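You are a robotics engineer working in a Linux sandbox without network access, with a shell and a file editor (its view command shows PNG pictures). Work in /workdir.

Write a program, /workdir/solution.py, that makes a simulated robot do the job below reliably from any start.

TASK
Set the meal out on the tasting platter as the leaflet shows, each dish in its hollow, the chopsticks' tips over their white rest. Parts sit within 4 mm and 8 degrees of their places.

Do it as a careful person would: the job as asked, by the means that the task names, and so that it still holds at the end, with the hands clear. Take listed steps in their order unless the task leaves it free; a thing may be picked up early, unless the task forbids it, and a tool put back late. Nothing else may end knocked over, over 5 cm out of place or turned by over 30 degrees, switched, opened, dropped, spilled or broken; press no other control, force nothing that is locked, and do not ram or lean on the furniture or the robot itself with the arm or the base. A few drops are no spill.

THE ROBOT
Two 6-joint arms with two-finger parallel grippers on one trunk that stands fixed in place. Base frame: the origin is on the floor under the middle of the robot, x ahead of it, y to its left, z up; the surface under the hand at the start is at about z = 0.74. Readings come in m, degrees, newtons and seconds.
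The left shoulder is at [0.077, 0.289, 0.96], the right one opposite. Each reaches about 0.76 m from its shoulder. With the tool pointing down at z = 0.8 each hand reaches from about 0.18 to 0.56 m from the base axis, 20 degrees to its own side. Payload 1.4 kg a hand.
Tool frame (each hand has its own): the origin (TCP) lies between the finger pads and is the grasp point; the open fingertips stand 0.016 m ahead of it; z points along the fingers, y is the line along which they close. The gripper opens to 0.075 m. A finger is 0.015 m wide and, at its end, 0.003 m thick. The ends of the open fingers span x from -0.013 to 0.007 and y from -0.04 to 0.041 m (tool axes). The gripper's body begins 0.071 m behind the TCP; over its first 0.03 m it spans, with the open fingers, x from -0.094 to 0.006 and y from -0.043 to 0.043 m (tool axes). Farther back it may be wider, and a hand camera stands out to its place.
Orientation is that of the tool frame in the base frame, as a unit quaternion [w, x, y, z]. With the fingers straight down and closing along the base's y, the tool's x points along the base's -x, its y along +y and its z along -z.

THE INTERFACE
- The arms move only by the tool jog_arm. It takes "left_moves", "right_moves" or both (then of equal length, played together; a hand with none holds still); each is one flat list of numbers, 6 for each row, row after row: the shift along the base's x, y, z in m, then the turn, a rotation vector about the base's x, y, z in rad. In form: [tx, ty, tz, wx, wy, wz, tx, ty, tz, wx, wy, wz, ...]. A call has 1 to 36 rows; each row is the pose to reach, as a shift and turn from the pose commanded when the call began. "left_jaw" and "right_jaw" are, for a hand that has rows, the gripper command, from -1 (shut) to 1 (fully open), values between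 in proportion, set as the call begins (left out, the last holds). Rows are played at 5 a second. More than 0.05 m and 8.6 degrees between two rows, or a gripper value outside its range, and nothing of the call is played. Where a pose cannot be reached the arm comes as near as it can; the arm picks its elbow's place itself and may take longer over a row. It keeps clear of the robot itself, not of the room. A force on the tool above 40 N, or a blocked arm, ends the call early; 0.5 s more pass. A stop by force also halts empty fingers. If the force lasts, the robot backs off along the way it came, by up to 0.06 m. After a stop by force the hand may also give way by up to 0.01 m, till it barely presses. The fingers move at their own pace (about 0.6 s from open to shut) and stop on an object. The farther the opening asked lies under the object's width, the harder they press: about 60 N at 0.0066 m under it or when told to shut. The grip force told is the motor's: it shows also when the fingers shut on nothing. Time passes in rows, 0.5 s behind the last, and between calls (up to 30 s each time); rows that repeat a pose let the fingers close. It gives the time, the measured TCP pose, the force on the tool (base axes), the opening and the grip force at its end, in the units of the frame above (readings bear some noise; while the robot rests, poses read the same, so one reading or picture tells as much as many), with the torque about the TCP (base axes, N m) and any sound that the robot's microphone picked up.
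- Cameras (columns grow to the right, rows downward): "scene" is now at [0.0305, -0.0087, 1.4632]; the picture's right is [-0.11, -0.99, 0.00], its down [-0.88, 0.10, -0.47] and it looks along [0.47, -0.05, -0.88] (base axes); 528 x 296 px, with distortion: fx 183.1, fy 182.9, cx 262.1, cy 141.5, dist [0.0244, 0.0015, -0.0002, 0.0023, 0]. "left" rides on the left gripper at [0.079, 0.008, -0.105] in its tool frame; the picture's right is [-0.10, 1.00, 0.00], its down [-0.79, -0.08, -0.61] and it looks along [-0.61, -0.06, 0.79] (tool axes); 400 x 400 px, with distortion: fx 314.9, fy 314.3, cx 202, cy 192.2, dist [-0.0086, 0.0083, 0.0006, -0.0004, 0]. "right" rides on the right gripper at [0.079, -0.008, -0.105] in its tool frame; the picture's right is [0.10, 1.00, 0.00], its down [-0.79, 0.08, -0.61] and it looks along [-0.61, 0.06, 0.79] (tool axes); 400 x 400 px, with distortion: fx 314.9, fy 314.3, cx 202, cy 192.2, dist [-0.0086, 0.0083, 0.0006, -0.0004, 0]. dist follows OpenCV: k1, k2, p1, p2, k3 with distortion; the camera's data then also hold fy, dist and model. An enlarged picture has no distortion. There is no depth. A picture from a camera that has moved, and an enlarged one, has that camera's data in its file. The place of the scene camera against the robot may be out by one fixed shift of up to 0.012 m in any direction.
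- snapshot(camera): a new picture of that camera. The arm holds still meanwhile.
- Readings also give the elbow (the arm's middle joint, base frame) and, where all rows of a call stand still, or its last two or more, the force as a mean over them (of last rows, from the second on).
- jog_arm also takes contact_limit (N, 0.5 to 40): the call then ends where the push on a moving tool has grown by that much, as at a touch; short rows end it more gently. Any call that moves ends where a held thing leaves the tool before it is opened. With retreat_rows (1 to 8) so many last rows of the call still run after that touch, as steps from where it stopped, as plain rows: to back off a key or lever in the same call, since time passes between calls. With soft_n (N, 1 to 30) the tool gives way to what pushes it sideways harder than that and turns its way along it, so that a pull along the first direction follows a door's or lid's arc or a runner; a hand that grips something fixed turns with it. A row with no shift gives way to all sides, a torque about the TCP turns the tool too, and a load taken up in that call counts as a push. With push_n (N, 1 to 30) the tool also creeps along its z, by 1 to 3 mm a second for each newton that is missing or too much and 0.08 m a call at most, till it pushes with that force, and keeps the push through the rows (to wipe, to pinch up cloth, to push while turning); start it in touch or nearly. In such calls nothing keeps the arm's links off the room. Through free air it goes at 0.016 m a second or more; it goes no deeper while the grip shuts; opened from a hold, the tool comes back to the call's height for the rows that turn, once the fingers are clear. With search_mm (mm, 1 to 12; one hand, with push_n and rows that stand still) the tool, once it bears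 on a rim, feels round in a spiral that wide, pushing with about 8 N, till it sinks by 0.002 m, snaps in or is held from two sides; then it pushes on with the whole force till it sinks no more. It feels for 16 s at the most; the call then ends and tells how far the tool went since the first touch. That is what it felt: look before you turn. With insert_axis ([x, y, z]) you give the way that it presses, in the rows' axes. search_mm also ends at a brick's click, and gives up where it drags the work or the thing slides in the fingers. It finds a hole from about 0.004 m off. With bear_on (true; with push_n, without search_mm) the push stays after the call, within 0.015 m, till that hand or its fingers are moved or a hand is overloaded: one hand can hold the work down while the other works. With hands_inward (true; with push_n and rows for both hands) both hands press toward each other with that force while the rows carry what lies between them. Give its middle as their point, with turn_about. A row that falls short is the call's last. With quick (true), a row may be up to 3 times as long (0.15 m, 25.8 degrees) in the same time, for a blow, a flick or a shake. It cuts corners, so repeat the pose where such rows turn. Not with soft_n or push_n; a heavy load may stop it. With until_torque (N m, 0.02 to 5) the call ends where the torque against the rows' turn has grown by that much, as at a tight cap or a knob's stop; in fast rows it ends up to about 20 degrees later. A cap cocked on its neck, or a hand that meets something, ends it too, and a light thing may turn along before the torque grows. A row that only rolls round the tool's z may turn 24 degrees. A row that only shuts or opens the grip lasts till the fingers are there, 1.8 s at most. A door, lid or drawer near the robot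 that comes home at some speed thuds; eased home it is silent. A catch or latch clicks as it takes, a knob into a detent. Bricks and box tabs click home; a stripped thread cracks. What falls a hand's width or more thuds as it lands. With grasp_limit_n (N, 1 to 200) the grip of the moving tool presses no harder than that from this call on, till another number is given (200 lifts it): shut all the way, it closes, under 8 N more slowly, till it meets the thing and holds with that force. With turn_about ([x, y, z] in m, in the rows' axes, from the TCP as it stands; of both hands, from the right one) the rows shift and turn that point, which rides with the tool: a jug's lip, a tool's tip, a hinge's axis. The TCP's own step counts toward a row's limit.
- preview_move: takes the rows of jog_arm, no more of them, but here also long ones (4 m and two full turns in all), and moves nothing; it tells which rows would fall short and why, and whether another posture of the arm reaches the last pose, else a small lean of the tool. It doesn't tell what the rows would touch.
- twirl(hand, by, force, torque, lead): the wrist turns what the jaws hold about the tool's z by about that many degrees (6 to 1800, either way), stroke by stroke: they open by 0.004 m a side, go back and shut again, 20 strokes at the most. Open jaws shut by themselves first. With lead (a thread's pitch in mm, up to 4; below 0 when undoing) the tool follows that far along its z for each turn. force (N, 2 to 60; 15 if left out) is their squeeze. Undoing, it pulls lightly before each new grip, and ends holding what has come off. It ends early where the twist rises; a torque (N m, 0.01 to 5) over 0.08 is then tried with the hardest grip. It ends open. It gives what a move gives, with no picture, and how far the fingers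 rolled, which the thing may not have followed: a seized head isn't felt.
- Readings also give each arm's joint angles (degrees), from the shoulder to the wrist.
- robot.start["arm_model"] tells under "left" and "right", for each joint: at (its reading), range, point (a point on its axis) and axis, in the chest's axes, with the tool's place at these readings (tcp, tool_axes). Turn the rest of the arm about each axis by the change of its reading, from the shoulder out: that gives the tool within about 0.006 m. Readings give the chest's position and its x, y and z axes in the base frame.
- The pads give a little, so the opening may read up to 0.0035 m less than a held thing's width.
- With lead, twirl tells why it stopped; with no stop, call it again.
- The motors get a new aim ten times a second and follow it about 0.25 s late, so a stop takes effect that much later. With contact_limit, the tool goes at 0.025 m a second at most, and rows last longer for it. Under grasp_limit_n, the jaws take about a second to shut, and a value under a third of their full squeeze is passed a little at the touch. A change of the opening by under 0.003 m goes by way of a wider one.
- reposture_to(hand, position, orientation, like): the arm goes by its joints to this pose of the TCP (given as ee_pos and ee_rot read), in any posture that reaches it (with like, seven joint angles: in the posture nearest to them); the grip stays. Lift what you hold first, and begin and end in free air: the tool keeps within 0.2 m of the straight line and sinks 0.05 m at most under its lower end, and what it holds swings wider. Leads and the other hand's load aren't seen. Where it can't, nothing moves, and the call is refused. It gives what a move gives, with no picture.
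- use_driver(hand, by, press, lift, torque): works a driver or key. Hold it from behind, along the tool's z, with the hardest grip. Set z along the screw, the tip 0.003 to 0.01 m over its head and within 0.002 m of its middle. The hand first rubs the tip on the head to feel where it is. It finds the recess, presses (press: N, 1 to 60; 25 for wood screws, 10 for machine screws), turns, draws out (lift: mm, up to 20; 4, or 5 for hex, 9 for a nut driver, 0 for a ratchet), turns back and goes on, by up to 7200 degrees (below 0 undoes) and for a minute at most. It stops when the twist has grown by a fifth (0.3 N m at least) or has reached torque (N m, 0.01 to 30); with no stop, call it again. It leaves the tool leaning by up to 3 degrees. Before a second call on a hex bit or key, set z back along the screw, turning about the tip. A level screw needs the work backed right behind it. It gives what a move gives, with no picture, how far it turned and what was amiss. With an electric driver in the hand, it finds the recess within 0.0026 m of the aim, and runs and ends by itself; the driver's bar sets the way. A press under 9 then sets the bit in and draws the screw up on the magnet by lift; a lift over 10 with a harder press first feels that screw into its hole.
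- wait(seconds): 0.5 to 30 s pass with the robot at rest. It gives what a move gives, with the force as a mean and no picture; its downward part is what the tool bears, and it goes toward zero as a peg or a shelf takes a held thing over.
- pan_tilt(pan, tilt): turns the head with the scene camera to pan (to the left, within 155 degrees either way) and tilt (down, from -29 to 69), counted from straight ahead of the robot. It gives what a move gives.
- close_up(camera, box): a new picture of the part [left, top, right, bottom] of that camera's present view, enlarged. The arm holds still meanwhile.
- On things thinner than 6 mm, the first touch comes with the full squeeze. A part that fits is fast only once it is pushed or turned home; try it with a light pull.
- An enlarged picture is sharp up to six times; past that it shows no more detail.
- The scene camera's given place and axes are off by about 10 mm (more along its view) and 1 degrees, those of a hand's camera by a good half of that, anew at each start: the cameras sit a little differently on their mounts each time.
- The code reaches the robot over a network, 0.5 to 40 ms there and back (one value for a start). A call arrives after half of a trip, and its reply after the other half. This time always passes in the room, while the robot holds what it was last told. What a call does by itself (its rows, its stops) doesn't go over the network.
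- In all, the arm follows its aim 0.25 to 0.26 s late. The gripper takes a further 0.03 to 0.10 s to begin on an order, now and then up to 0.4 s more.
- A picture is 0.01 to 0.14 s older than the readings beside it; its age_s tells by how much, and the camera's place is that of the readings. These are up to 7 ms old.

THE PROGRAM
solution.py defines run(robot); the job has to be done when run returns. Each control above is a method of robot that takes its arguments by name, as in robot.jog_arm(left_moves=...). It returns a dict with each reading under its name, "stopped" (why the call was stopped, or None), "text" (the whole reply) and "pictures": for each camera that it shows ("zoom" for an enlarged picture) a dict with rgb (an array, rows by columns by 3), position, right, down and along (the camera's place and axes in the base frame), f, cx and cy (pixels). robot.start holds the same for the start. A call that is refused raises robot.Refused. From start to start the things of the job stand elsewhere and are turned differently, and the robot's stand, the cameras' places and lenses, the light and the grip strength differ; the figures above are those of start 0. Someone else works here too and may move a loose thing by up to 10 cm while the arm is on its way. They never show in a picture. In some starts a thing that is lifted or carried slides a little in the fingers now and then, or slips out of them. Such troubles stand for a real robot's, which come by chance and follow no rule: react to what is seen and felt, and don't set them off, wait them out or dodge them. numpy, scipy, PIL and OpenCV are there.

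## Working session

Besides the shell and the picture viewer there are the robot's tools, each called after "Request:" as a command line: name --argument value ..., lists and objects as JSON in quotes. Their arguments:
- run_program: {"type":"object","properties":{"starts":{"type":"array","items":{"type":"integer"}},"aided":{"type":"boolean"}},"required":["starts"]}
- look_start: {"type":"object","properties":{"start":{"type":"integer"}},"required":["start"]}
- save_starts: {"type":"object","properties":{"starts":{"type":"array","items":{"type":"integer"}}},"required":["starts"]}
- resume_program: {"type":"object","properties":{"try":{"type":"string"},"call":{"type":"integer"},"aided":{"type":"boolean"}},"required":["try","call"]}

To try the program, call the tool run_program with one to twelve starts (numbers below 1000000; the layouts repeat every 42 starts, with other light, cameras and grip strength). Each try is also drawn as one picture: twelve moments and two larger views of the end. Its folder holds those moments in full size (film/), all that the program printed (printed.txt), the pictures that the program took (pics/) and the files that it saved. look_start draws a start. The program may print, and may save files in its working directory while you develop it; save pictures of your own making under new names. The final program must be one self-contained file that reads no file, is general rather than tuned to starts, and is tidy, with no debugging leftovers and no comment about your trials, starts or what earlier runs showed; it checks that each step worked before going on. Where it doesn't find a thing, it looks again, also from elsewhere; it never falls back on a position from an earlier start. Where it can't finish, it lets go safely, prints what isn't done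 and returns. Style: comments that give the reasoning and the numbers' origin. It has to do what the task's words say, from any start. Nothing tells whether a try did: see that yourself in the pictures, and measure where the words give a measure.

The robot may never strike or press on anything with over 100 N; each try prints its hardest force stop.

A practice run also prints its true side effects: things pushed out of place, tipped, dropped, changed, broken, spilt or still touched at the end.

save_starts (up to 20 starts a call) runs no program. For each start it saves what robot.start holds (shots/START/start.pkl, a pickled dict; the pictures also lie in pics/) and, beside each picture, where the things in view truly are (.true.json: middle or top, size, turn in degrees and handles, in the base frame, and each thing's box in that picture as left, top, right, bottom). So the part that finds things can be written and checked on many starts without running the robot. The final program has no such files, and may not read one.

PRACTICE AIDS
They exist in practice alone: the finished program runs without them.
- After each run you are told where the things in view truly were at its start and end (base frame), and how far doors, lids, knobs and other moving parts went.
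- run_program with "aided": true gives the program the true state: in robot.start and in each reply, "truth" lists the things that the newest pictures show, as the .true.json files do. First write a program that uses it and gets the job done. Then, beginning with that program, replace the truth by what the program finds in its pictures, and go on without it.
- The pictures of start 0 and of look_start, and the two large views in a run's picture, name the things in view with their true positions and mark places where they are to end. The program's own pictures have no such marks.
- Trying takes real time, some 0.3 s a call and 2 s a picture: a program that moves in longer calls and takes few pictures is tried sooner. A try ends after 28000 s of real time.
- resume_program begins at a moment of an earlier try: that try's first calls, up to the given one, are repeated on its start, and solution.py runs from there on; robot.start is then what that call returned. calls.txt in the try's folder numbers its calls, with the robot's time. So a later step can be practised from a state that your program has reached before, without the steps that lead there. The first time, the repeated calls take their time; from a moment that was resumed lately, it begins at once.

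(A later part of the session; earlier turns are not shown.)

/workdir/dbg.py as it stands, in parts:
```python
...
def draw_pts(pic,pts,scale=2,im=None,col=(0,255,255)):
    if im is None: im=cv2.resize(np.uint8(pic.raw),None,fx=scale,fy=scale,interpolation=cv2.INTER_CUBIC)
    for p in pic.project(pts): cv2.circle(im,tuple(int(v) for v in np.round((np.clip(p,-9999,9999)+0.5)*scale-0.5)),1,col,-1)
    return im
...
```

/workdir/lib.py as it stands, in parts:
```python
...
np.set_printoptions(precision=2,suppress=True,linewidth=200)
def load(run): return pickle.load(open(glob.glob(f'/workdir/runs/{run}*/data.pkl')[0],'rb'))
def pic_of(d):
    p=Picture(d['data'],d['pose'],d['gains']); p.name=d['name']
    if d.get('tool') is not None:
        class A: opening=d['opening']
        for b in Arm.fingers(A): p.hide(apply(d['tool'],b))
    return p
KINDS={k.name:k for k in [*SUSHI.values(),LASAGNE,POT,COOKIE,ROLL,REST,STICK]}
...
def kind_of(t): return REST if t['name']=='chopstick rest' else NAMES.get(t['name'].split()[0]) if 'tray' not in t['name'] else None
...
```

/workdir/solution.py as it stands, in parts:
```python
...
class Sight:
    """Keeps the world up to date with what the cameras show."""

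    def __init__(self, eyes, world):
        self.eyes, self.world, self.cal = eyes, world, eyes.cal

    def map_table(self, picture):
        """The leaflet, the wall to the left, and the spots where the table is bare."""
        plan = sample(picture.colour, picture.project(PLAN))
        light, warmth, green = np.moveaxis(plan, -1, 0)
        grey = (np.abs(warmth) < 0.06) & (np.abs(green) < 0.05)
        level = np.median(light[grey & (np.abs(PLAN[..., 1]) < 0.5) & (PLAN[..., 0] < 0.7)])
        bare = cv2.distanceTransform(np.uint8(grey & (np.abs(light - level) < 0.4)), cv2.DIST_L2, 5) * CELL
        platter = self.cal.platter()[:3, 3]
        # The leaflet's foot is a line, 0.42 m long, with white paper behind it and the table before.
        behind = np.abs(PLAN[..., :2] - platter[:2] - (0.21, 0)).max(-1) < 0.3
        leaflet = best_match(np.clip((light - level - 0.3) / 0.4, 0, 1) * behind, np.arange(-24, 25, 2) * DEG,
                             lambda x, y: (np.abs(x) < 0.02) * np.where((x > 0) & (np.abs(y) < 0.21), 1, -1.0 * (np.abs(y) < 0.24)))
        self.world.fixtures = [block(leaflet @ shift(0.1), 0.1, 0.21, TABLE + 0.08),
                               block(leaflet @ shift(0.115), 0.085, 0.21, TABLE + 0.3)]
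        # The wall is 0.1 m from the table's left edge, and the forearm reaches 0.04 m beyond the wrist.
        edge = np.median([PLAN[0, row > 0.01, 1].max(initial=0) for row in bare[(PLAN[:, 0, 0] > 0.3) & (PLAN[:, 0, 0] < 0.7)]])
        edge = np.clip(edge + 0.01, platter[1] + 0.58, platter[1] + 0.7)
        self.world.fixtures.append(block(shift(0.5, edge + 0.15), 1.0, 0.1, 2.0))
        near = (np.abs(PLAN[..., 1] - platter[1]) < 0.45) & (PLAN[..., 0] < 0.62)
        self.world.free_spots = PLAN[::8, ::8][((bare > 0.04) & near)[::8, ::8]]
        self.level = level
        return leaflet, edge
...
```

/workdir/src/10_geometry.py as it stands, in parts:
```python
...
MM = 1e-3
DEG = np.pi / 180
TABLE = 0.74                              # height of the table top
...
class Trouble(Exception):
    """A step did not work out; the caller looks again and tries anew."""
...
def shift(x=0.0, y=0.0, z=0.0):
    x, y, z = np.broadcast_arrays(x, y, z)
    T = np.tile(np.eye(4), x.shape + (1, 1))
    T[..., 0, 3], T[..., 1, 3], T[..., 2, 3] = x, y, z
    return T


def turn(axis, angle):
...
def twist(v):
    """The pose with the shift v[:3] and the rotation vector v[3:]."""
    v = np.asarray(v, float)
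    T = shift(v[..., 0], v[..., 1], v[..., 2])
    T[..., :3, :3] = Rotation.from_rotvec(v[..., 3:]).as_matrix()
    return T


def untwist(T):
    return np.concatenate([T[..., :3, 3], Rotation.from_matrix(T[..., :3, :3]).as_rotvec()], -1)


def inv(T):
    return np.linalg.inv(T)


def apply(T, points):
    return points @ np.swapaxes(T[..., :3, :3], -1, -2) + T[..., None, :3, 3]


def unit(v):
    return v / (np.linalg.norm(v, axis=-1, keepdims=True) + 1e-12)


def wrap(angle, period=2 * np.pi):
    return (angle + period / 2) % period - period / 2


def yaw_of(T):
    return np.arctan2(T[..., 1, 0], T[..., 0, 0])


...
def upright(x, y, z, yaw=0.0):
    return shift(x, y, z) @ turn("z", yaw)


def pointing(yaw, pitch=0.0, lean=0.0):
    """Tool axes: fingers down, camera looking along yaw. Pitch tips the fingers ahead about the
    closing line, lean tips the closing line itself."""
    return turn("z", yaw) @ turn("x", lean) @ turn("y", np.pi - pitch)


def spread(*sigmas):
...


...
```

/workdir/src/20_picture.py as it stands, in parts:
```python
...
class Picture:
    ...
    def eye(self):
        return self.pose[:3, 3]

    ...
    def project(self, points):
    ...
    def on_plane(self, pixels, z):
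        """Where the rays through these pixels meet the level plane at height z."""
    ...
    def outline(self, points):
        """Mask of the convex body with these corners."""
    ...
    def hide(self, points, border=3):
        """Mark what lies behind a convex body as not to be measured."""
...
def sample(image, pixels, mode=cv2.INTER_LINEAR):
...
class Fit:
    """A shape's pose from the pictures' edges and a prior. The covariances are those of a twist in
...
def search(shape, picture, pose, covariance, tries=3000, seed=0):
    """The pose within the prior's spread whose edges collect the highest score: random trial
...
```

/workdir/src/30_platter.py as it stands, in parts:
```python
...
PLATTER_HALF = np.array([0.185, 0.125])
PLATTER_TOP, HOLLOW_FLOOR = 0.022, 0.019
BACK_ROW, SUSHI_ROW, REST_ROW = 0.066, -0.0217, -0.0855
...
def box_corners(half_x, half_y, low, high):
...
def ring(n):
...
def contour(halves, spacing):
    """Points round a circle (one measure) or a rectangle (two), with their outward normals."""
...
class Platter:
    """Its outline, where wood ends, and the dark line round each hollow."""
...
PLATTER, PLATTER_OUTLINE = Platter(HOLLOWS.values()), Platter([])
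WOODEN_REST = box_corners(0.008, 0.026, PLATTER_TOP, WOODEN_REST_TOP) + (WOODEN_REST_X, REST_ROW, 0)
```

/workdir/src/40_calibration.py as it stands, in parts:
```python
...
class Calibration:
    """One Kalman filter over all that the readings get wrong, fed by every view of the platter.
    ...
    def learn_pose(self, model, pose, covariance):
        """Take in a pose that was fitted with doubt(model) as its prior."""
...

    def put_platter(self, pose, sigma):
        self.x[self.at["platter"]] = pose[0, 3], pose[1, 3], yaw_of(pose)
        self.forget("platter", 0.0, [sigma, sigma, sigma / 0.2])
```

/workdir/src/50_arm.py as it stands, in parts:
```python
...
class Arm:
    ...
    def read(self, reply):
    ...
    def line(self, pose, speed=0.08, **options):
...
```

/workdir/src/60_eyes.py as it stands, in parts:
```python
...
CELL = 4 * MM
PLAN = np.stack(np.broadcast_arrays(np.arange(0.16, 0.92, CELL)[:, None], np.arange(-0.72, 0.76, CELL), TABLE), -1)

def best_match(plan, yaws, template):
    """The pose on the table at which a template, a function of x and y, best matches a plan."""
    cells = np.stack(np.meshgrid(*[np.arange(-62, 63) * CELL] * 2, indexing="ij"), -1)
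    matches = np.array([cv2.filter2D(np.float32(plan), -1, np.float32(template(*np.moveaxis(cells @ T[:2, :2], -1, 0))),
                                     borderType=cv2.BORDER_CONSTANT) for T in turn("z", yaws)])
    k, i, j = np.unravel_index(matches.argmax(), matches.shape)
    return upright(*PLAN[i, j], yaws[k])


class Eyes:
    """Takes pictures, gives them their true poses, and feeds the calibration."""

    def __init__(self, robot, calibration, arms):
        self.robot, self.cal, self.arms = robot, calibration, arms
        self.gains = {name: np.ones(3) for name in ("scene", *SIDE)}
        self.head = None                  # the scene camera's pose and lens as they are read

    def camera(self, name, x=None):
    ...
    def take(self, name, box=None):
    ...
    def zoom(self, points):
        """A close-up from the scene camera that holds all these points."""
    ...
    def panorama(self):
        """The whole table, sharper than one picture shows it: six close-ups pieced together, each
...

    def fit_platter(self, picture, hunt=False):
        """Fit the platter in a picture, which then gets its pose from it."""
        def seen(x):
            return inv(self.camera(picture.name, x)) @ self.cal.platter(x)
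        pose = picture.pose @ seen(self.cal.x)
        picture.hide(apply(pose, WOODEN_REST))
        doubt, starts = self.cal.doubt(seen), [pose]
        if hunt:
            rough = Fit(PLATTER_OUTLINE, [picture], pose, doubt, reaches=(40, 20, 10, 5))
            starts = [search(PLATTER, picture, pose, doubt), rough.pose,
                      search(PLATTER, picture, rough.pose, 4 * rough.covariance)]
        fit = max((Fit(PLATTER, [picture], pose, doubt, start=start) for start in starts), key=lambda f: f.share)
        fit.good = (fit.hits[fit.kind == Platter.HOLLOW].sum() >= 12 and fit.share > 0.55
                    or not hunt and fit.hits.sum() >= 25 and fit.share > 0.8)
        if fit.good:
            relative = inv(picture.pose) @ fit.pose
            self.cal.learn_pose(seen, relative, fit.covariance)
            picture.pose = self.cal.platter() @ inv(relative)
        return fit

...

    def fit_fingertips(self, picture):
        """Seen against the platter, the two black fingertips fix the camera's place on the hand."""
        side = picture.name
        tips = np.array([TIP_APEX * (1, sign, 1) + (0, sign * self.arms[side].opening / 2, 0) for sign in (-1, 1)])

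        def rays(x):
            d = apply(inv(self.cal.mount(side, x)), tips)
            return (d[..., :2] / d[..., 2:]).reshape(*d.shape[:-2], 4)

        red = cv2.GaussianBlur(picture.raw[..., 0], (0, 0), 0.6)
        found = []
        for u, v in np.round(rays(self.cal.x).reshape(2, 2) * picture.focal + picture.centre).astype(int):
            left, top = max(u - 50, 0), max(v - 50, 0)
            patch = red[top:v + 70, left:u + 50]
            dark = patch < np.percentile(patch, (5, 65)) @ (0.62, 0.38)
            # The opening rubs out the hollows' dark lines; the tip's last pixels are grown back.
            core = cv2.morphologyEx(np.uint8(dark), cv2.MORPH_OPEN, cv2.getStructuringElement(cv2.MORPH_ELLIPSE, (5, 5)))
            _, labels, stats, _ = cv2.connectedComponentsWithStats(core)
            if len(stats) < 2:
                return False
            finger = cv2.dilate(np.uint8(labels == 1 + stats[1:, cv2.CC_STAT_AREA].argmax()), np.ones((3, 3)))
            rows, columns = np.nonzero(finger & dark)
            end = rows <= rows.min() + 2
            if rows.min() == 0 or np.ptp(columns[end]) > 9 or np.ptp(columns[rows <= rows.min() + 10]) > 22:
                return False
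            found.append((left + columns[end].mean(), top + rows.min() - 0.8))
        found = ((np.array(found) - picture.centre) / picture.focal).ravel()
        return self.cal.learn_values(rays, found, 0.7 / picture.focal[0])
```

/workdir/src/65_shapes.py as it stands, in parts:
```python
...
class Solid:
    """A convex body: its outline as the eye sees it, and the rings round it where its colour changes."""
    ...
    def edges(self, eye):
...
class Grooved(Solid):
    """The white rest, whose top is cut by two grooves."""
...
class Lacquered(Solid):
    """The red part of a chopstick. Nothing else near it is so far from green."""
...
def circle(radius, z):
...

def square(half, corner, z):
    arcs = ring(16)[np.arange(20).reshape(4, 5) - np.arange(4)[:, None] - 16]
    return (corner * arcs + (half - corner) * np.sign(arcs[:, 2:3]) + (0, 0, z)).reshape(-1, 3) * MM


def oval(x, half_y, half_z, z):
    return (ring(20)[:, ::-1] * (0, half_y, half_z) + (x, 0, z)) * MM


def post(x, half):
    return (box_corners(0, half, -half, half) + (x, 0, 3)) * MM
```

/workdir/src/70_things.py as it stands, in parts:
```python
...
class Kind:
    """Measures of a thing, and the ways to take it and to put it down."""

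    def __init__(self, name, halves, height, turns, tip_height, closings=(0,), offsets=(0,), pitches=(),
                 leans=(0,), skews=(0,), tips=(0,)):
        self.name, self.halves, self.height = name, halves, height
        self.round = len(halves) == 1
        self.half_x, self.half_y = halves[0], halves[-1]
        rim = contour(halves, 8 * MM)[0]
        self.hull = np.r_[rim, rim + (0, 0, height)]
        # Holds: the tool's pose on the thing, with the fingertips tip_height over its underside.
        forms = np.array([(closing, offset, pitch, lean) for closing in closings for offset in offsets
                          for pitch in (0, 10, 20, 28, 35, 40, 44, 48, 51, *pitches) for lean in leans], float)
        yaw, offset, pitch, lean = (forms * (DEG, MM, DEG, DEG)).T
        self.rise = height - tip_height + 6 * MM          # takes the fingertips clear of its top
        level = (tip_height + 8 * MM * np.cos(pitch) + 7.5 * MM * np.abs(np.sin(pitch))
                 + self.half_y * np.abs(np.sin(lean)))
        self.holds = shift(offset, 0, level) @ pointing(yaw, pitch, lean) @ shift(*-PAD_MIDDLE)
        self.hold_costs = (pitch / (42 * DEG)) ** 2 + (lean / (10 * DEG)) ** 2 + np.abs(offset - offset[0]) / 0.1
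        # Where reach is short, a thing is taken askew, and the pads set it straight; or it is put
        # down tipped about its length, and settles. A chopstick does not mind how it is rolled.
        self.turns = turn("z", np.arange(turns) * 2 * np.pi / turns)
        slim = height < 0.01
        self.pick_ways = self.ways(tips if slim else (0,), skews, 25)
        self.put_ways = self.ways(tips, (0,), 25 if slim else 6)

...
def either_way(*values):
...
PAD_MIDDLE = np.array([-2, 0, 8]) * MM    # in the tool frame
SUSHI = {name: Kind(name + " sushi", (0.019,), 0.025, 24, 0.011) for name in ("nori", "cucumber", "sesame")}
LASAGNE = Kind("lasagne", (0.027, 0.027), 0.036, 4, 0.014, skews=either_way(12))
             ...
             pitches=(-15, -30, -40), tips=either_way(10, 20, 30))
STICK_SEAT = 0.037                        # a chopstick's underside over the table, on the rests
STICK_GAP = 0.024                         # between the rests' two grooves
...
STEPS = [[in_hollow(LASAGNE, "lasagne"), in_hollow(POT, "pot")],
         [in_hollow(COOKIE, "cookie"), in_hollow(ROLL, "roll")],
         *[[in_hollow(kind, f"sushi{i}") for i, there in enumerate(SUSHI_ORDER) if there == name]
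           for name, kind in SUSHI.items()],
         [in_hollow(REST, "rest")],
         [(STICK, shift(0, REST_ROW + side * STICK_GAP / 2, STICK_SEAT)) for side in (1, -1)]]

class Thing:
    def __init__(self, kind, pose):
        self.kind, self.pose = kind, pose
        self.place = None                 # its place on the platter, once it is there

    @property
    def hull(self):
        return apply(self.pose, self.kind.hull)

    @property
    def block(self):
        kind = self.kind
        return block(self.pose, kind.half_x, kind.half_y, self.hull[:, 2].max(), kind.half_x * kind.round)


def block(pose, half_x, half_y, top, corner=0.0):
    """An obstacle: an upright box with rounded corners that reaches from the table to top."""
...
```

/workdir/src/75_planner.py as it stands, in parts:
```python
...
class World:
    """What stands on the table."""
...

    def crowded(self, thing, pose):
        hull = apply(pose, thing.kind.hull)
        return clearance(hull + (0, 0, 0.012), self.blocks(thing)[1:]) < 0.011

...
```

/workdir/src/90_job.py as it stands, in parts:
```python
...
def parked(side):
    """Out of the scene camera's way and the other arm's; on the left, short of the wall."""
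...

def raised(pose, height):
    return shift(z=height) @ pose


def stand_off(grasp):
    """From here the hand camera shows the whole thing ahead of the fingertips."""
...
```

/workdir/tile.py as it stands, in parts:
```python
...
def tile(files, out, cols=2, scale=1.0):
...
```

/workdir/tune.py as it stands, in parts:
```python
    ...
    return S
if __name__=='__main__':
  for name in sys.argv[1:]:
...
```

View /workdir/my/a.png

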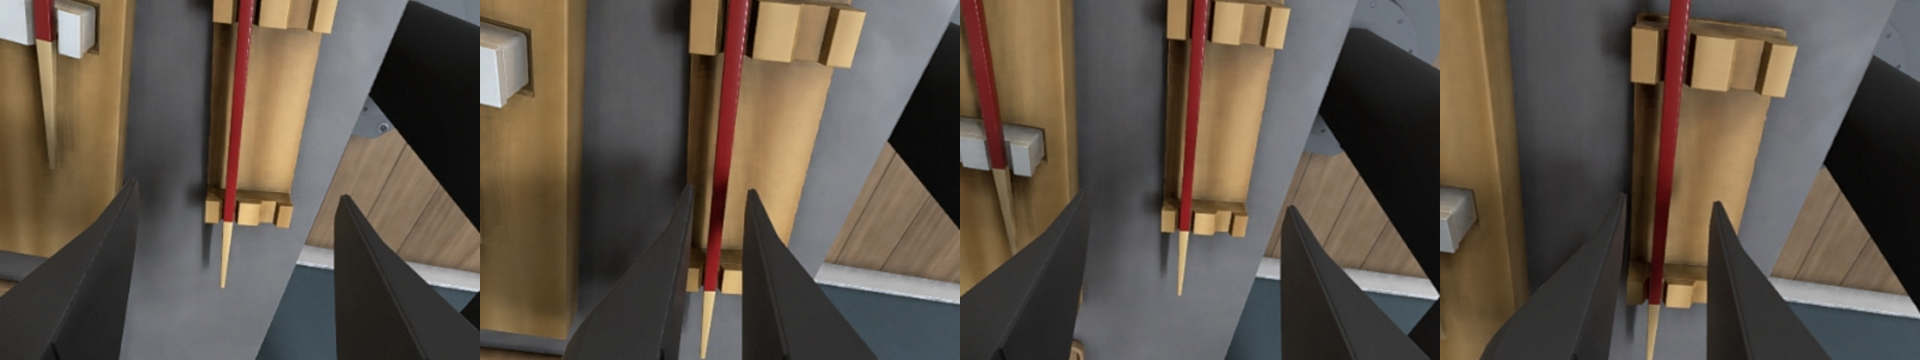

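```bash
cd /workdir; python3 - <<'E'
import re
s=open('src/65_shapes.py').read()
s=s[:s.index('def square(')]+'''def square(half, corner, z):
    directions = ring(72)[:, :2]
    # A superellipse would bulge, so each point is laid on the rounded square itself.
    points = half * directions / np.abs(directions).max(1, keepdims=True)
    core = np.clip(points, corner - half, half - corner)
    return np.c_[core + corner * unit(points - core), np.full(72, z)] * MM


def oval(x, half_y, half_z, z):
    return (ring(20)[:, ::-1] * (0, half_y, half_z) + (x, 0, z)) * MM


def post(x, half):
    return (box_corners(0, half, -half, half) + (x, 0, 3)) * MM


def drum(bottom, top):
    return Solid(circle(bottom, 0), circle(top, 24), seams=[circle(top, 24)])


'''
s=s.replace("    # A superellipse would bulge, so each point is laid on the rounded square itself.\n","")
open('src/65_shapes.py','w').write(s)

s=open('src/70_things.py').read()
s=s.replace('''    def __init__(self, name, halves, height, turns, tip_height, closings=(0,), offsets=(0,), pitches=(),
                 leans=(0,), skews=(0,), tips=(0,)):
        self.name, self.halves, self.height = name, halves, height
''','''    def __init__(self, name, halves, height, shape, colours, turns, tip_height, closings=(0,), offsets=(0,),
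                 pitches=(), leans=(0,), skews=(0,), tips=(0,)):
        self.name, self.halves, self.height, self.shape, self.colours = name, halves, height, shape, colours
        self.middle = np.array([0, 0, height / 2, 1])
''')
a=s.index('SUSHI = {name'); b=s.index('STICK_SEAT =')
s=s[:a]+'''# The measures, outlines (in mm) and colours were taken from close-ups. A colour is given in the
# pictures' three channels, with the brightness counted from the table's.
SUSHI = {name: Kind(name + " sushi", (0.019,), 0.025, shape, colours, 24, 0.011) for name, shape, colours in [
    ("nori", drum(18.2, 18.1), {"top": (0.21, 0.12, 0.02), "side": (-1.1, 0.07, 0.07)}),
    ("cucumber", drum(18.2, 18.0), {"top": (0.25, 0.12, 0.03), "side": (-0.23, 0.1, 0.27)}),
    ("sesame", drum(18.7, 18.0), {"top": (0.58, 0.04, 0.03), "side": (0.19, 0.05, 0.02)})]}
LASAGNE = Kind("lasagne", (0.027, 0.027), 0.036,
               Solid(square(26.7, 4.5, 0.5), square(26.7, 4.5, 33.7), seams=[square(26.7, 4.5, 29.7)]),
               {"top": (0.76, -0.01, 0.01), "middle": (-0.18, 0.42, -0.44)}, 4, 0.014, skews=either_way(12))
POT = Kind("sauce pot", (0.0275,), 0.033,
           Solid(circle(20.3, 0), circle(27.0, 32), seams=[circle(23.6, 23.8)], clear=True),
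           {"top": (0.49, 0.09, 0.01), "side": (0.06, 0.06, 0.0)}, 24, 0.014)
COOKIE = Kind("cookie", (0.0285,), 0.034,
              Solid(circle(27.9, 1.5), circle(27.3, 31.3), seams=[circle(27.3, 25)]),
              {"top": (-0.3, 0.11, -0.07)}, 24, 0.014)
ROLL = Kind("summer roll", (0.046, 0.021), 0.036,
            Solid(*[oval(end * x, 20.3 * size, 17.2 * size, 16.5) for end in (-1, 1)
                    for x, size in ((45.3, 0.5), (41, 0.75), (26, 0.99), (8, 1))]),
            {"top": (0.74, 0.01, 0.01)}, 2, 0.010, offsets=either_way(16), pitches=(-15, -30),
            leans=either_way(6, 11), skews=either_way(15, 30), tips=either_way(4, 8))
REST = Kind("white rest", (0.008, 0.026), 0.022, Grooved(box_corners(0.008, 0.026, 0, 0.0215)),
            {"top": (0.78, -0.03, 0.0)}, 2, 0.009, closings=(90, 0), pitches=(-15, -30), tips=either_way(4))
STICK = Kind("chopstick", (0.105, 0.003), 0.006, Lacquered(post(-44, 2.3), post(105, 2.9)),
             {"top": (-0.2, 0.3, -0.28)}, 1, -0.004, closings=(0, 180), offsets=(15, -5, 35),
             pitches=(-15, -30, -40), tips=either_way(10, 20, 30, 37))
STICK_TIP = (0.45, 0.1, 0.04)             # the colour of its bare wood
'''+s[b:]
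s=s.replace('''        self.place = None                 # its place on the platter, once it is there

''','''
    @property
    def middle(self):
        return (self.pose @ self.kind.middle)[:3]

''')
open('src/70_things.py','w').write(s)

s=open('src/60_eyes.py').read()
a=s.index('def best_match'); b=s.index('class Eyes')
s=s[:a]+'''def match(plan, yaws, template, reach=0.25):
    """For each yaw and each cell of a plan, how well a template, a function of x and y, fits there."""
    n = int(reach / CELL)
    cells = np.stack(np.meshgrid(*[np.arange(-n, n + 1) * CELL] * 2, indexing="ij"), -1)
    kernels = [np.float32(template(*np.moveaxis(cells @ T[:2, :2], -1, 0))) for T in turn("z", yaws)]
    return np.array([cv2.filter2D(np.float32(plan), -1, kernel / kernel[kernel > 0].sum(), borderType=cv2.BORDER_CONSTANT)
                     for kernel in kernels])


def best_match(plan, yaws, template):
    matches = match(plan, yaws, template)
    k, i, j = np.unravel_index(matches.argmax(), matches.shape)
    return upright(*PLAN[i, j], yaws[k])


def patch(half_x, half_y=None, band=0.02, against=1.0):
    """The template of a rectangle or a disc that has none of its colour in a band round it."""
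    def template(x, y):
        outside = np.maximum(np.abs(x) - half_x, np.abs(y) - half_y) if half_y else np.hypot(x, y) - half_x
        inside = np.clip(0.5 - outside / CELL, 0, 1)
        return inside - against * (outside > CELL) * (outside < CELL + band)
    return template


def covers(pose, halves, points):
    """Whether a rectangle at this pose lies under or over these points."""
    return (np.abs((points[..., :2] - pose[:2, 3]) @ turn("z", yaw_of(pose))[:2, :2]) < halves).all(-1)


'''+s[b:]
a=s.index('    def fit_platter'); b=s.index('    def fit_fingertips')
s=s[:a]+'''    def fit_platter(self, picture, things=(), hunt=False):
        """Fit the platter where the things (their corners) don't hide it, and learn from that."""
        def seen(x):
            return inv(self.camera(picture.name, x)) @ self.cal.platter(x)
        pose, hidden = picture.pose @ seen(self.cal.x), picture.hidden.copy()
        for corners in (apply(pose, WOODEN_REST), *things):
            picture.hide(corners)
        doubt, starts = self.cal.doubt(seen), [pose]
        if hunt:
            rough = Fit(PLATTER_OUTLINE, [picture], pose, doubt, reaches=(40, 20, 10, 5))
            starts += [search(PLATTER, picture, pose, doubt), rough.pose,
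                       search(PLATTER, picture, rough.pose, 4 * rough.covariance)]
        fit = max((Fit(PLATTER, [picture], pose, doubt, start=start) for start in starts), key=lambda f: f.share)
        fit.good = (fit.hits[fit.kind == Platter.HOLLOW].sum() >= 12 and fit.share > 0.6
                    or fit.hits.sum() >= (100 if hunt else 25) and fit.share > 0.75)
        if fit.good:
            self.cal.learn_pose(seen, inv(picture.pose) @ fit.pose, fit.covariance)
        picture.pose, picture.hidden = self.camera(picture.name), hidden
        return fit

    def platter_close_up(self, pose):
        return self.zoom(apply(pose, box_corners(0.21, 0.15, 0, PLATTER_TOP + 0.02)))

    def find_platter(self):
        """The largest patch of wood in the overview; its hollows tell which way round it lies."""
        overview = self.take("scene")
        warmth = sample(overview.colour, overview.project(PLAN + (0, 0, PLATTER_TOP)))[..., 1]
        pose = best_match(np.clip((warmth - 0.06) / 0.12, 0, 1), np.arange(-180, 0, 3) * DEG, patch(*PLATTER_HALF))
        picture = self.platter_close_up(pose)
        doubt = spread(15 * MM, 15 * MM, 15 * MM, 1.5 * DEG, 1.5 * DEG, 3 * DEG)
        pose = Fit(PLATTER_OUTLINE, [picture], pose, doubt, reaches=(25, 15, 8, 4)).pose
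        fit = max((Fit(PLATTER, [picture], way, doubt) for way in (pose, pose @ turn("z", np.pi))),
                  key=lambda f: f.share)
        self.cal.put_platter(fit.pose, 0.03)
        return picture

'''+s[b:]
open('src/60_eyes.py','w').write(s)

s=open('src/40_calibration.py').read()
s=s.replace('''    def put_platter(self, pose, sigma):''','''    def loosen_platter(self, sigma):
        """The platter lies loose, so it may have slid since it was last seen."""
        at = self.at["platter"]
        self.P[at, at] += spread(sigma, sigma, sigma / 0.2)

    def put_platter(self, pose, sigma):''')
open('src/40_calibration.py','w').write(s)
E
cat > src/80_sight.py <<'E'
# ---------------------------------------------------------------- finding things

TRAYS = [(0.095, 0.115), (0.08, 0.115)]   # half sides of the takeaway tray and the sushi tray
TRAY_FLOOR = 0.004
HOLDER, HOLDER_SEAT, HOLDER_TOP = (0.065, 0.026), 0.018, 0.022
TOLERANCE = np.array([0.3, 0.04, 0.04])   # of a colour: about twice its spread over things and lights
# Large and plain things first, so that no part of them is taken for a smaller one.
SEARCH_ORDER = (LASAGNE, COOKIE, ROLL, *SUSHI.values(), POT, STICK, REST)
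SEEN = 0.55                               # the least share of a thing's edges that must be found


def resting(aside, up, tilt, yaw):
    return spread(aside, aside, up, tilt, tilt, yaw)


def fit_thing(kind, picture, pose, covariance):
    """The better of two fits: from the expected pose, and from the best one that a search finds."""
    starts = (pose, search(kind.shape, picture, pose, covariance))
    return max((Fit(kind.shape, [picture], pose, covariance, start, (4, 3, 3)) for start in starts),
               key=lambda fit: fit.share)


class Sight:
    """Keeps the world up to date with what the cameras show."""

    def __init__(self, eyes, world):
        self.eyes, self.world, self.cal = eyes, world, eyes.cal

    # ------------------------------------------------ the scene camera

    def survey(self):
        """Find everything anew. Both hands have to be parked."""
        close_up = self.watch_platter()
        self.read_table(self.eyes.panorama(), close_up)

    def watch_platter(self):
        riders = [apply(inv(self.cal.platter()), thing.hull) for thing in self.world.things]
        self.cal.loosen_platter(2 * MM)
        for anew in (not riders, True):
            picture = self.eyes.find_platter() if anew else self.eyes.platter_close_up(self.cal.platter())
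            if self.eyes.fit_platter(picture, [apply(self.cal.platter(), hull) for hull in riders], hunt=True).good:
                return picture
        raise Trouble("the platter is not to be seen")

    def read_table(self, panorama, close_up):
        self.map_table(panorama)
        self.world.things = []
        for kind in SEARCH_ORDER:
            options = [self.refine(kind, pose, panorama, close_up) for pose in self.candidates(kind, panorama)]
            for share, pose in sorted(options, key=lambda option: -option[0]):
                thing = Thing(kind, pose)
                if (share > SEEN and self.world.missing(kind) and not self.world.overlaps(thing)):
                    self.world.things.append(thing)

    def map_table(self, picture):
        """The table with all that stays where it is: leaflet, wall, trays and chopstick holder."""
        light, warmth, green = np.moveaxis(sample(picture.colour, picture.project(PLAN)), -1, 0)
        platter = self.cal.platter()
        x, y = np.moveaxis(PLAN[..., :2] - platter[:2, 3], -1, 0)
        grey = (np.abs(warmth + 0.015) < 0.05) & (np.abs(green) < 0.05)
        self.brightness = np.median(light[grey & (np.abs(y) < 0.5) & (np.abs(x) < 0.2)])
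        bare = cv2.morphologyEx(np.uint8(grey & (np.abs(light - self.brightness) < 0.45)), cv2.MORPH_OPEN, np.ones((3, 3)))
        _, labels, stats, _ = cv2.connectedComponentsWithStats(bare)
        corners = cv2.convexHull(cv2.findNonZero(np.uint8(labels == 1 + stats[1:, cv2.CC_STAT_AREA].argmax())))
        table = cv2.fillConvexPoly(np.zeros_like(bare), corners, 1) > 0

        # The leaflet's foot is a line, 0.42 m long, with white paper behind it and the table before.
        paper = np.clip((light - self.brightness - 0.3) / 0.4, 0, 1) * (x > -0.05) * (np.abs(y) < 0.35)
        leaflet = best_match(paper, np.arange(-24, 25, 2) * DEG, lambda x, y: (np.abs(x) < 0.02) * np.where(
            (x > 0) & (np.abs(y) < 0.21), 1, -1.0 * (np.abs(y) < 0.24)))
        self.area = table & ~covers(leaflet @ shift(0.3), (0.3, 0.23), PLAN) & (PLAN[..., 0] < 0.82)

        warm = np.clip((warmth - 0.04) / 0.08, 0, 1) * self.area * ~covers(platter, PLATTER_HALF + 0.012, PLAN)
        self.trays = []
        for halves in TRAYS:
            tray = best_match(warm, np.arange(0, 180, 4) * DEG, patch(*halves, against=0.5))
            self.trays.append((tray, halves))
            warm = warm * ~covers(tray, np.add(halves, 0.012), PLAN)
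        # Most of the holder is seen at about half its height.
        self.holder = best_match(warm, np.arange(0, 180, 3) * DEG, patch(*HOLDER, against=0.3))
        self.holder[:2, 3] = picture.on_plane(picture.project(self.holder[None, :3, 3]), TABLE + 0.009)[0, :2]

        # The wall is 0.1 m from the table's left edge, and the forearm reaches 0.04 m beyond the wrist.
        edge = np.median(np.where(table, y, 0).max(1)[(PLAN[:, 0, 0] > 0.3) & (PLAN[:, 0, 0] < 0.7)])
        self.world.fixtures = [
            block(leaflet @ shift(0.1), 0.1, 0.21, TABLE + 0.08), block(leaflet @ shift(0.115), 0.085, 0.21, TABLE + 0.3),
            block(shift(0.5, platter[1, 3] + np.clip(edge, 0.58, 0.7) + 0.15), 1.0, 0.1, 2.0),
            block(self.holder, *HOLDER, TABLE + 0.004),
            *[block(self.holder @ shift(end), 0.011, 0.028, TABLE + HOLDER_TOP) for end in (-0.055, 0.055)]]
        spots = (cv2.distanceTransform(bare * table, cv2.DIST_L2, 5) * CELL > 0.04) & (np.abs(y) < 0.45) & (x < 0.12)
        self.world.free_spots = PLAN[::8, ::8][spots[::8, ::8]]

    def ground(self, points):
        """The points brought down onto what lies under them: table, tray or platter."""
        z = np.full(points.shape[:-1], TABLE)
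        for tray, halves in self.trays:
            z[covers(tray, halves, points)] = TABLE + TRAY_FLOOR
        z[covers(self.cal.platter(), PLATTER_HALF, points)] = TABLE + PLATTER_TOP
        return np.concatenate([points[..., :2], z[..., None]], -1)

    def likeness(self, picture, points, colour):
        """From 0 to 1, how like that colour the picture is at these points."""
        seen = sample(cv2.GaussianBlur(picture.colour, (0, 0), 1.0), picture.project(points)) - (self.brightness, 0, 0)
        tolerance = TOLERANCE + 0.2 * np.abs(colour) * (1, 1, 1)
        return np.exp(-0.5 * (((seen - colour) / tolerance) ** 2).sum(-1))

    def candidates(self, kind, picture):
        """The poses at which a kind's colours fit best, outside the things found so far."""
        ground, halves = self.ground(PLAN), kind.halves
        top = ground + (0, 0, 0.024 if kind is POT else 0.021 if kind is STICK else kind.height - 2 * MM)
        taken = np.zeros_like(picture.hidden)
        for thing in self.world.things:
            taken |= picture.outline(apply(thing.pose, thing.kind.shape.corners))
        free = self.area & (sample(taken, picture.project(top), cv2.INTER_NEAREST) == 0)
        yaws = np.zeros(1) if kind.round else np.arange(0, 360 / max(len(kind.turns), 2), 2 if kind is STICK else 7.5) * DEG
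        if kind is STICK:
            halves = (0.075, 0.003)
        template = patch(*np.subtract(halves, 0 if kind is STICK else 2 * MM), band=0.008, against=0.0 if "side" in kind.colours else 0.3)
        merits = match(self.likeness(picture, top, kind.colours["top"]) * free, yaws, template, max(halves) * 1.5 + 0.015)
        if "middle" in kind.colours:
            merits *= cv2.blur(self.likeness(picture, top, kind.colours["middle"]), (3, 3))
        if "side" in kind.colours:
            toward = unit((picture.eye - ground) * (1, 1, 0)) * kind.shape.corners[0, 0]
            merits *= np.mean([self.likeness(picture, (ground + top) / 2 + toward @ T[:3, :3], kind.colours["side"])
                               for T in turn("z", np.array([-40, 0, 40]) * DEG)], 0)
        poses = []
        for _ in range(self.world.missing(kind) + 2):
            k, i, j = np.unravel_index(merits.argmax(), merits.shape)
            if merits[k, i, j] < 0.04:
                break
            pose = upright(*ground[i, j], yaws[k])
            merits[:, covers(pose, (halves[0] + 0.006, halves[-1] + 0.006), PLAN)] = 0
            poses.append(self.as_stick(picture, raised(pose, 0.021)) if kind is STICK else pose)
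            self.merits[kind.name, len(poses)] = 0
        return poses

    def as_stick(self, picture, red):
        """A chopstick's pose from the top of its red part: which way its tip lies, and on what."""
        tip = np.array([[(x, 0, 0) for x in np.arange(-0.095, -0.05, 0.005)]])
        pose = max((way @ shift(-0.03) for way in (red, red @ turn("z", np.pi))),
                   key=lambda way: sum(self.likeness(picture, apply(way @ shift(y=y), tip), STICK_TIP)
                                       for y in (-2 * MM, 0, 2 * MM)).sum())
        platter, middle = self.cal.platter(), pose[None, :3, 3]
        if covers(platter @ shift(0, REST_ROW), (0.04, 0.025), middle)[0]:
            z = TABLE + STICK_SEAT
        elif covers(self.holder, (0.05, 0.025), middle)[0]:
            z = TABLE + HOLDER_SEAT
        else:
            z = self.ground(middle)[0, 2]
        return upright(*picture.on_plane(picture.project(middle), z + STICK.height)[0, :2], z, yaw_of(pose))

    def refine(self, kind, pose, panorama, close_up):
        """A candidate's share of edges and its exact pose."""
        platter = self.cal.platter()
        picture = close_up if covers(platter, PLATTER_HALF, pose[:3, 3]) else panorama
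        for there, place in PLACES:
            if there is kind and np.linalg.norm((platter @ place - pose)[:2, 3]) < 6 * MM:
                pose = upright(*pose[:2, 3], TABLE + place[2, 3], yaw_of(pose))
        fit = fit_thing(kind, picture, pose, resting(4 * MM, 0.5 * MM, 0.7 * DEG, (2 if kind is STICK else 6) * DEG))
        return fit.share, fit.pose

    # ------------------------------------------------ the hand cameras

    def look(self, arm):
        """A picture from the hand. Where it shows the platter, that sets the hand's pose right."""
        picture = self.eyes.take(arm.side)
        hulls = [thing.hull for thing in self.world.things]
        fit = self.eyes.fit_platter(picture, hulls)
        if not fit.good and len(fit.hits) > 60:
            self.cal.loosen_platter(3 * MM)
            fit = self.eyes.fit_platter(picture, hulls, hunt=True)
        picture.astray = len(fit.hits) > 60 and fit.share < 0.35
        return picture

    def locate(self, thing, arm, sigma):
        """Measure a thing that stands before the hand."""
        picture = self.look(arm)
        distance = np.linalg.norm(thing.middle - picture.eye)
        for other in self.world.things:
            if other is not thing and (other.kind is STICK or np.linalg.norm(other.middle - picture.eye) < distance):
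                picture.hide(other.hull, 1)
        turning = (1 if thing.kind is STICK else 3) * DEG
        fit = fit_thing(thing.kind, picture, thing.pose, resting(sigma, 1.5 * MM, 1.5 * DEG, turning))
        if fit.share < SEEN or fit.hits.sum() < 12:
            raise Trouble(f"the {thing.kind.name} is not where it was")
        thing.pose = fit.pose

    def in_hand(self, thing, arm, hold):
        """The hold that a thing is in. Between the pads it can slide, and swing about the closing line."""
        thing.pose = arm.pose @ inv(hold)
        picture = self.look(arm)
        pads = hold @ shift(*PAD_MIDDLE)
        to_thing = (untwist(pads @ twist(1e-6 * np.eye(6)) @ inv(pads)) / 1e-6).T
        fits = [fit_thing(thing.kind, picture, arm.pose @ inv(hold),
                          to_thing @ spread(slide, 0.8 * MM, slide, 0.7 * DEG, swing, 1 * DEG) @ to_thing.T)
                for slide, swing in ((1.2 * MM, 1 * DEG), (5 * MM, 5 * DEG))]
        fit = fits[int(fits[1].share > fits[0].share + 0.06)]
        if fit.share < 0.45:
            raise Trouble(f"the {thing.kind.name} is not seen in the hand")
        thing.pose = fit.pose
        return inv(fit.pose) @ arm.pose


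E
sed -i '/self.merits\[kind.name/d' src/80_sight.py
python3 - <<'E'
s=open('/workdir/src/70_things.py').read()
s=s.replace('''

class Thing:''','''PLACES = [part for step in STEPS for part in step]


class Thing:''')
open('/workdir/src/70_things.py','w').write(s)
s=open('/workdir/src/75_planner.py').read()
s=s.replace('''    def crowded(self, thing, pose):''','''    def missing(self, kind):
        return sum(there is kind for there, _ in PLACES) - sum(thing.kind is kind for thing in self.things)

    def overlaps(self, thing):
        """Whether a thing's middle would lie within another. A chopstick may lie across things."""
        return any(covers(other.pose, (other.kind.half_x + 0.004, other.kind.half_y + 0.004), thing.middle)
                   for other in self.things if (other.kind is STICK) == (thing.kind is STICK))

    def crowded(self, thing, pose):''')
open('/workdir/src/75_planner.py','w').write(s)
s=open('/workdir/src/90_job.py').read()
s=s.replace('''def raised(pose, height):
    return shift(z=height) @ pose


''','')
open('/workdir/src/90_job.py','w').write(s)
s=open('/workdir/src/10_geometry.py').read()
s=s.replace('''def pointing(''','''def raised(pose, height):
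    return shift(z=height) @ pose


def pointing(''')
open('/workdir/src/10_geometry.py','w').write(s)
E
cat > ev_pano.py <<'E'
from lib import *
import time,collections
class FakeEyes:
    def __init__(s,platter): s.cal=Calibration(); s.cal.put_platter(platter,1e-3)
def evaluate(d,close=None,label=''):
    p=pic_of(d); ey=FakeEyes(d['platter']); w=World(ey.cal); s=Sight(ey,w); opts=[]
    ref=s.refine
    def refine(k,pose,a,b):
        r=ref(k,pose,a,b); opts.append((k,r)); return r
    s.refine=refine; t0=time.time(); s.read_table(p,pic_of(close) if close else p); dt=time.time()-t0
    out=[]; E=[]; used=set()
    for t in d['truth']:
        k=kind_of(t)
        if not k: continue
        c=[x for x in w.things if x.kind is k]; x=min(c,key=lambda x:np.linalg.norm(x.middle-t['centre'])) if c else None
        e=(x.middle-t['centre'])*1e3 if x else np.full(3,99.); ey_=0 if k.round or not x else wrap(yaw_of(x.pose)-t['yaw']*DEG,2*np.pi/len(k.turns))/DEG
        if np.linalg.norm(e)>6 or abs(ey_)>5: out.append(f"{k.name} at {t['centre']} tilt {t['tilt']}: e {e.round(0)} {ey_:.0f} opts {[round(float(r[0]),2) for kk,r in opts if kk is k]}")
        else: E.append((k.name,[r[0] for kk,r in opts if r[1] is x.pose][0],*e,ey_))
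    false=[(k.name,r[0]) for k,r in opts if not any(r[1] is x.pose for x in w.things) and not any(np.linalg.norm((r[1]@k.middle)[:3]-x.middle)<0.012 for x in w.things if x.kind is k)]
    if out: print(label,'%.1fs'%dt,'; '.join(out))
    return s,p,E,false
if __name__=='__main__':
    EE=[]; F=[]
    for f in sorted(glob.glob(sys.argv[1]+'/data.pkl')):
        P=[d for d in pickle.load(open(f,'rb')) if d['tag']=='pano']
        for i in sorted({0,1%len(P),len(P)//2,len(P)-1}):
            s,p,E,false=evaluate(P[i],label=f.split('/')[1]+' %d'%i); EE+=E; F+=false
    for k in KINDS:
        a=np.array([e[1:] for e in EE if e[0]==k]); fs=sorted([round(float(x[1]),2) for x in F if x[0]==k])[::-1]
        if len(a): print('%-15s'%k,len(a),'share',np.percentile(a[:,0],[0,10,50]),'mean',a[:,1:].mean(0),'sd',a[:,1:].std(0),'false',fs[:5])
E
time python3 ev_pano.py 'runs/013*' 2>&1 | cut -c1-330 | tail -40
```

```text
013_start0 0 8.0s summer roll at [0.493, -0.408, 0.762] tilt 0: e [-5.  4.  0.] -1 opts [0.22, 0.21, 0.73]; white rest at [0.289, -0.26, 0.751] tilt 0: e [99. 99. 99.] 0 opts [0.5, 0.52, 0.5]
013_start0 1 7.0s white rest at [0.42, -0.068, 0.77] tilt 0: e [301. -58. -19.] 88 opts [0.38, 0.64, 0.67]
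013_start15 0 8.2s sesame sushi at [0.609, 0.293, 0.752] tilt 0: e [-7. -0.  0.] 0 opts [0.36, 0.79, 0.9, 0.16]; sesame sushi at [0.286, 0.32, 0.752] tilt 0: e [-5. -4.  1.] 0 opts [0.36, 0.79, 0.9, 0.16]; cucumber sushi at [0.474, 0.408, 0.752] tilt 0: e [-7. -3.  0.] 0 opts [1.0, 1.0, 0.34]; cookie at [0.501, -0.546, 0.757] ti
013_start15 1 8.2s cucumber sushi at [0.474, 0.408, 0.752] tilt 0: e [ 5. -4.  1.] 0 opts [0.95, 1.0, 0.44]; white rest at [0.262, -0.303, 0.751] tilt 0: e [377. 237.   0.] 67 opts [0.62, 0.4, 0.53]
013_start3 0 7.5s white rest at [0.32, -0.103, 0.751] tilt 0: e [367.  25.   0.] 30 opts [0.43, 0.52, 0.6]
013_start3 1 8.3s sauce pot at [0.558, 0.037, 0.774] tilt 0: e [-5. -1.  5.] 0 opts [0.87, 0.39, 0.31]; white rest at [0.32, -0.103, 0.751] tilt 0: e [99. 99. 99.] 0 opts [0.55, 0.48, 0.52]
013_start4 2 7.6s white rest at [0.432, -0.057, 0.77] tilt 0: e [ 299. -160.  -19.] 76 opts [0.57, 0.71, 0.33]
013_start5 0 7.9s white rest at [0.257, -0.09, 0.751] tilt 0: e [432. 315.   0.] 16 opts [0.6, 0.38, 0.55]
013_start5 1 7.9s sauce pot at [0.567, 0.05, 0.774] tilt 0: e [-5. -0.  5.] 0 opts [0.81, 0.02, 0.36]; summer roll at [0.685, -0.265, 0.758] tilt 0: e [99. 99. 99.] 0 opts [0.53, 0.45, 0.42]; white rest at [0.257, -0.09, 0.751] tilt 0: e [432. 317.   0.] 16 opts [0.6, 0.52, 0.57]
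013_start5 2 8.1s sauce pot at [0.567, 0.05, 0.774] tilt 0: e [-5. -0.  5.] 0 opts [0.82, 0.02, 0.37]; white rest at [0.257, -0.09, 0.751] tilt 0: e [432. 317.   0.] 16 opts [0.6, 0.55, 0.57]
013_start5 3 8.0s sauce pot at [0.567, 0.05, 0.774] tilt 0: e [-5. -0.  5.] 0 opts [0.81, 0.02, 0.35]; white rest at [0.257, -0.09, 0.751] tilt 0: e [432. 317.   0.] 16 opts [0.6, 0.52, 0.57]
013_start6 0 7.3s cucumber sushi at [0.271, 0.387, 0.752] tilt 0: e [-4. -5.  0.] 0 opts [0.97, 0.93, 0.13, 0.12]; sesame sushi at [0.456, 0.388, 0.752] tilt 0: e [-6. -3.  1.] 0 opts [0.88, 0.85, 0.31, 0.26]; nori sushi at [0.625, 0.323, 0.752] tilt 0: e [-7. -1.  0.] 0 opts [0.87, 0.93, 0.35, 0.46]; white rest at [0.216, -0.44
013_start6 1 7.5s white rest at [0.216, -0.441, 0.751] tilt 0: e [465. 252.   0.] 26 opts [0.33, 0.67, 0.62]
013_start6 8 8.1s white rest at [0.216, -0.441, 0.751] tilt 0: e [465. 250.   0.] 26 opts [0.62, 0.67, 0.3]
013_start7 0 9.0s summer roll at [0.487, -0.406, 0.762] tilt 0: e [99. 99. 99.] 0 opts [0.24, 0.31, 0.29]
013_start7 1 8.2s white rest at [0.426, -0.067, 0.77] tilt 0: e [ 310. -203.  -19.] 89 opts [0.62, 0.67, 0.57]; chopstick at [0.415, -0.106, 0.78] tilt 0: e [23. -1.  0.] 0 opts [1.0, 0.92, 0.37, 0.41]
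013_start8 0 7.5s nori sushi at [0.436, 0.44, 0.752] tilt 0: e [-195.  -37.    1.] 0 opts [0.92, 0.89, 0.98, 0.95]; sesame sushi at [0.226, 0.297, 0.752] tilt 0: e [206. -40.   4.] 0 opts [0.76, 0.36, 0.11, 0.2]; nori sushi at [0.565, 0.284, 0.752] tilt 0: e [-341.    8.    1.] 0 opts [0.92, 0.89, 0.98, 0.95]; cucumber sushi at 
013_start8 1 7.1s nori sushi at [0.436, 0.44, 0.752] tilt 0: e [-192.  -36.    1.] 0 opts [0.92, 0.89, 0.95, 0.96]; sesame sushi at [0.226, 0.297, 0.752] tilt 0: e [208. -40.   5.] 0 opts [0.83, 0.35, 0.24, 0.29]; nori sushi at [0.565, 0.284, 0.752] tilt 0: e [-338.    9.    1.] 0 opts [0.92, 0.89, 0.95, 0.96]; cucumber sushi at
013_start8 2 8.2s chopstick at [0.195, 0.119, 0.761] tilt 0: e [ 45. -52. -18.] -180 opts [0.88, 0.32, 0.22, 0.13]; chopstick at [0.221, 0.124, 0.761] tilt 0: e [ 19. -57. -18.] -180 opts [0.88, 0.32, 0.22, 0.13]
nori sushi      39 share [0.78 0.8  0.9 ] mean [-0.02 -1.86  0.4   0.  ] sd [1.9  1.49 0.47 0.  ] false [0.92, 0.92, 0.89, 0.89, 0.46]
cucumber sushi  39 share [0.77 0.85 0.97] mean [ 0.76 -1.44  0.47  0.  ] sd [2.27 1.35 0.02 0.  ] false [0.58, 0.58, 0.57, 0.56, 0.51]
sesame sushi    39 share [0.73 0.75 0.86] mean [ 0.85 -1.6   0.5   0.  ] sd [1.66 1.4  0.02 0.  ] false [0.5, 0.47, 0.47, 0.44, 0.42]
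lasagne         22 share [0.83 0.89 0.94] mean [0.54 0.22 0.01 1.19] sd [1.76 0.89 0.02 0.62] false []
sauce pot       18 share [0.72 0.82 0.87] mean [-0.93  1.11  1.02  0.  ] sd [2.95 1.51 0.51 0.  ] false [0.51, 0.44, 0.43, 0.41, 0.41]
cookie          21 share [0.87 0.87 0.95] mean [-1.05  1.86  0.75  0.  ] sd [2.05 0.85 1.27 0.  ] false [0.53, 0.47, 0.46, 0.43, 0.42]
summer roll     19 share [0.64 0.72 0.82] mean [-3.19  0.8   1.45 -0.66] sd [2.3  1.26 1.54 1.06] false [0.62, 0.59, 0.54, 0.53, 0.53]
white rest      5 share [0.7  0.77 0.9 ] mean [-0.2   1.33  0.01  0.34] sd [1.62 1.53 0.01 0.33] false [0.71, 0.67, 0.67, 0.64, 0.62]
chopstick       37 share [0.63 0.72 0.92] mean [ 1.27  1.07 -0.   -0.28] sd [0.77 1.69 0.02 0.37] false [0.53, 0.48, 0.48, 0.46, 0.46]
real	2m59.640s
user	3m37.350s
sys	0m1.314s
```

```bash
cd /workdir; cat > v1.py <<'E'
from ev_pano import *
import cProfile,pstats
def show(d):
    s,p,E,F=evaluate(d); im=np.uint8(np.clip(p.raw*d['gains']*1.7,0,255)).copy()
    for t in s.world.things: draw_pts(p,apply(t.pose,t.kind.shape.edges(apply(inv(t.pose),p.eye[None])[0])[0])[::2],1,im)
    for T,h in s.trays+[(s.holder,HOLDER)]: draw_pts(p,apply(T,contour(h,0.01)[0]),1,im,(255,0,255))
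    c=cv2.findContours(np.uint8(s.area),cv2.RETR_LIST,cv2.CHAIN_APPROX_NONE)[0]
    for cc in c: draw_pts(p,PLAN[cc[::3,0,1],cc[::3,0,0]],1,im,(255,255,0))
    return im
if __name__=='__main__':
    pr=cProfile.Profile(); pr.enable()
    ims=[show([d for d in load(r) if d['tag']=='pano'][i]) for r,i in (('013_start8',0),('013_start7',0))]
    pr.disable(); pstats.Stats(pr).sort_stats('tottime').print_stats(8)
    tile(ims,'my/a.png',1)
E
python3 v1.py | cut -c1-150 | grep -v '^$' | tail -11
```

```text
   Ordered by: internal time
   List reduced from 422 to 8 due to restriction <8>
   ncalls  tottime  percall  cumtime  percall filename:lineno(function)
      660    6.714    0.010    6.714    0.010 {filter2D}
     4266    1.404    0.000    1.821    0.000 <string>:198(project)
       56    1.161    0.021    2.688    0.048 <string>:322(search)
      263    0.916    0.003    0.916    0.003 {GaussianBlur}
    13410    0.664    0.000    0.664    0.000 {method 'reduce' of 'numpy.ufunc' objects}
      290    0.445    0.002    0.715    0.002 <string>:692(covers)
      448    0.408    0.001    3.717    0.008 <string>:248(__init__)
     1904    0.385    0.000    0.385    0.000 {remap}
```

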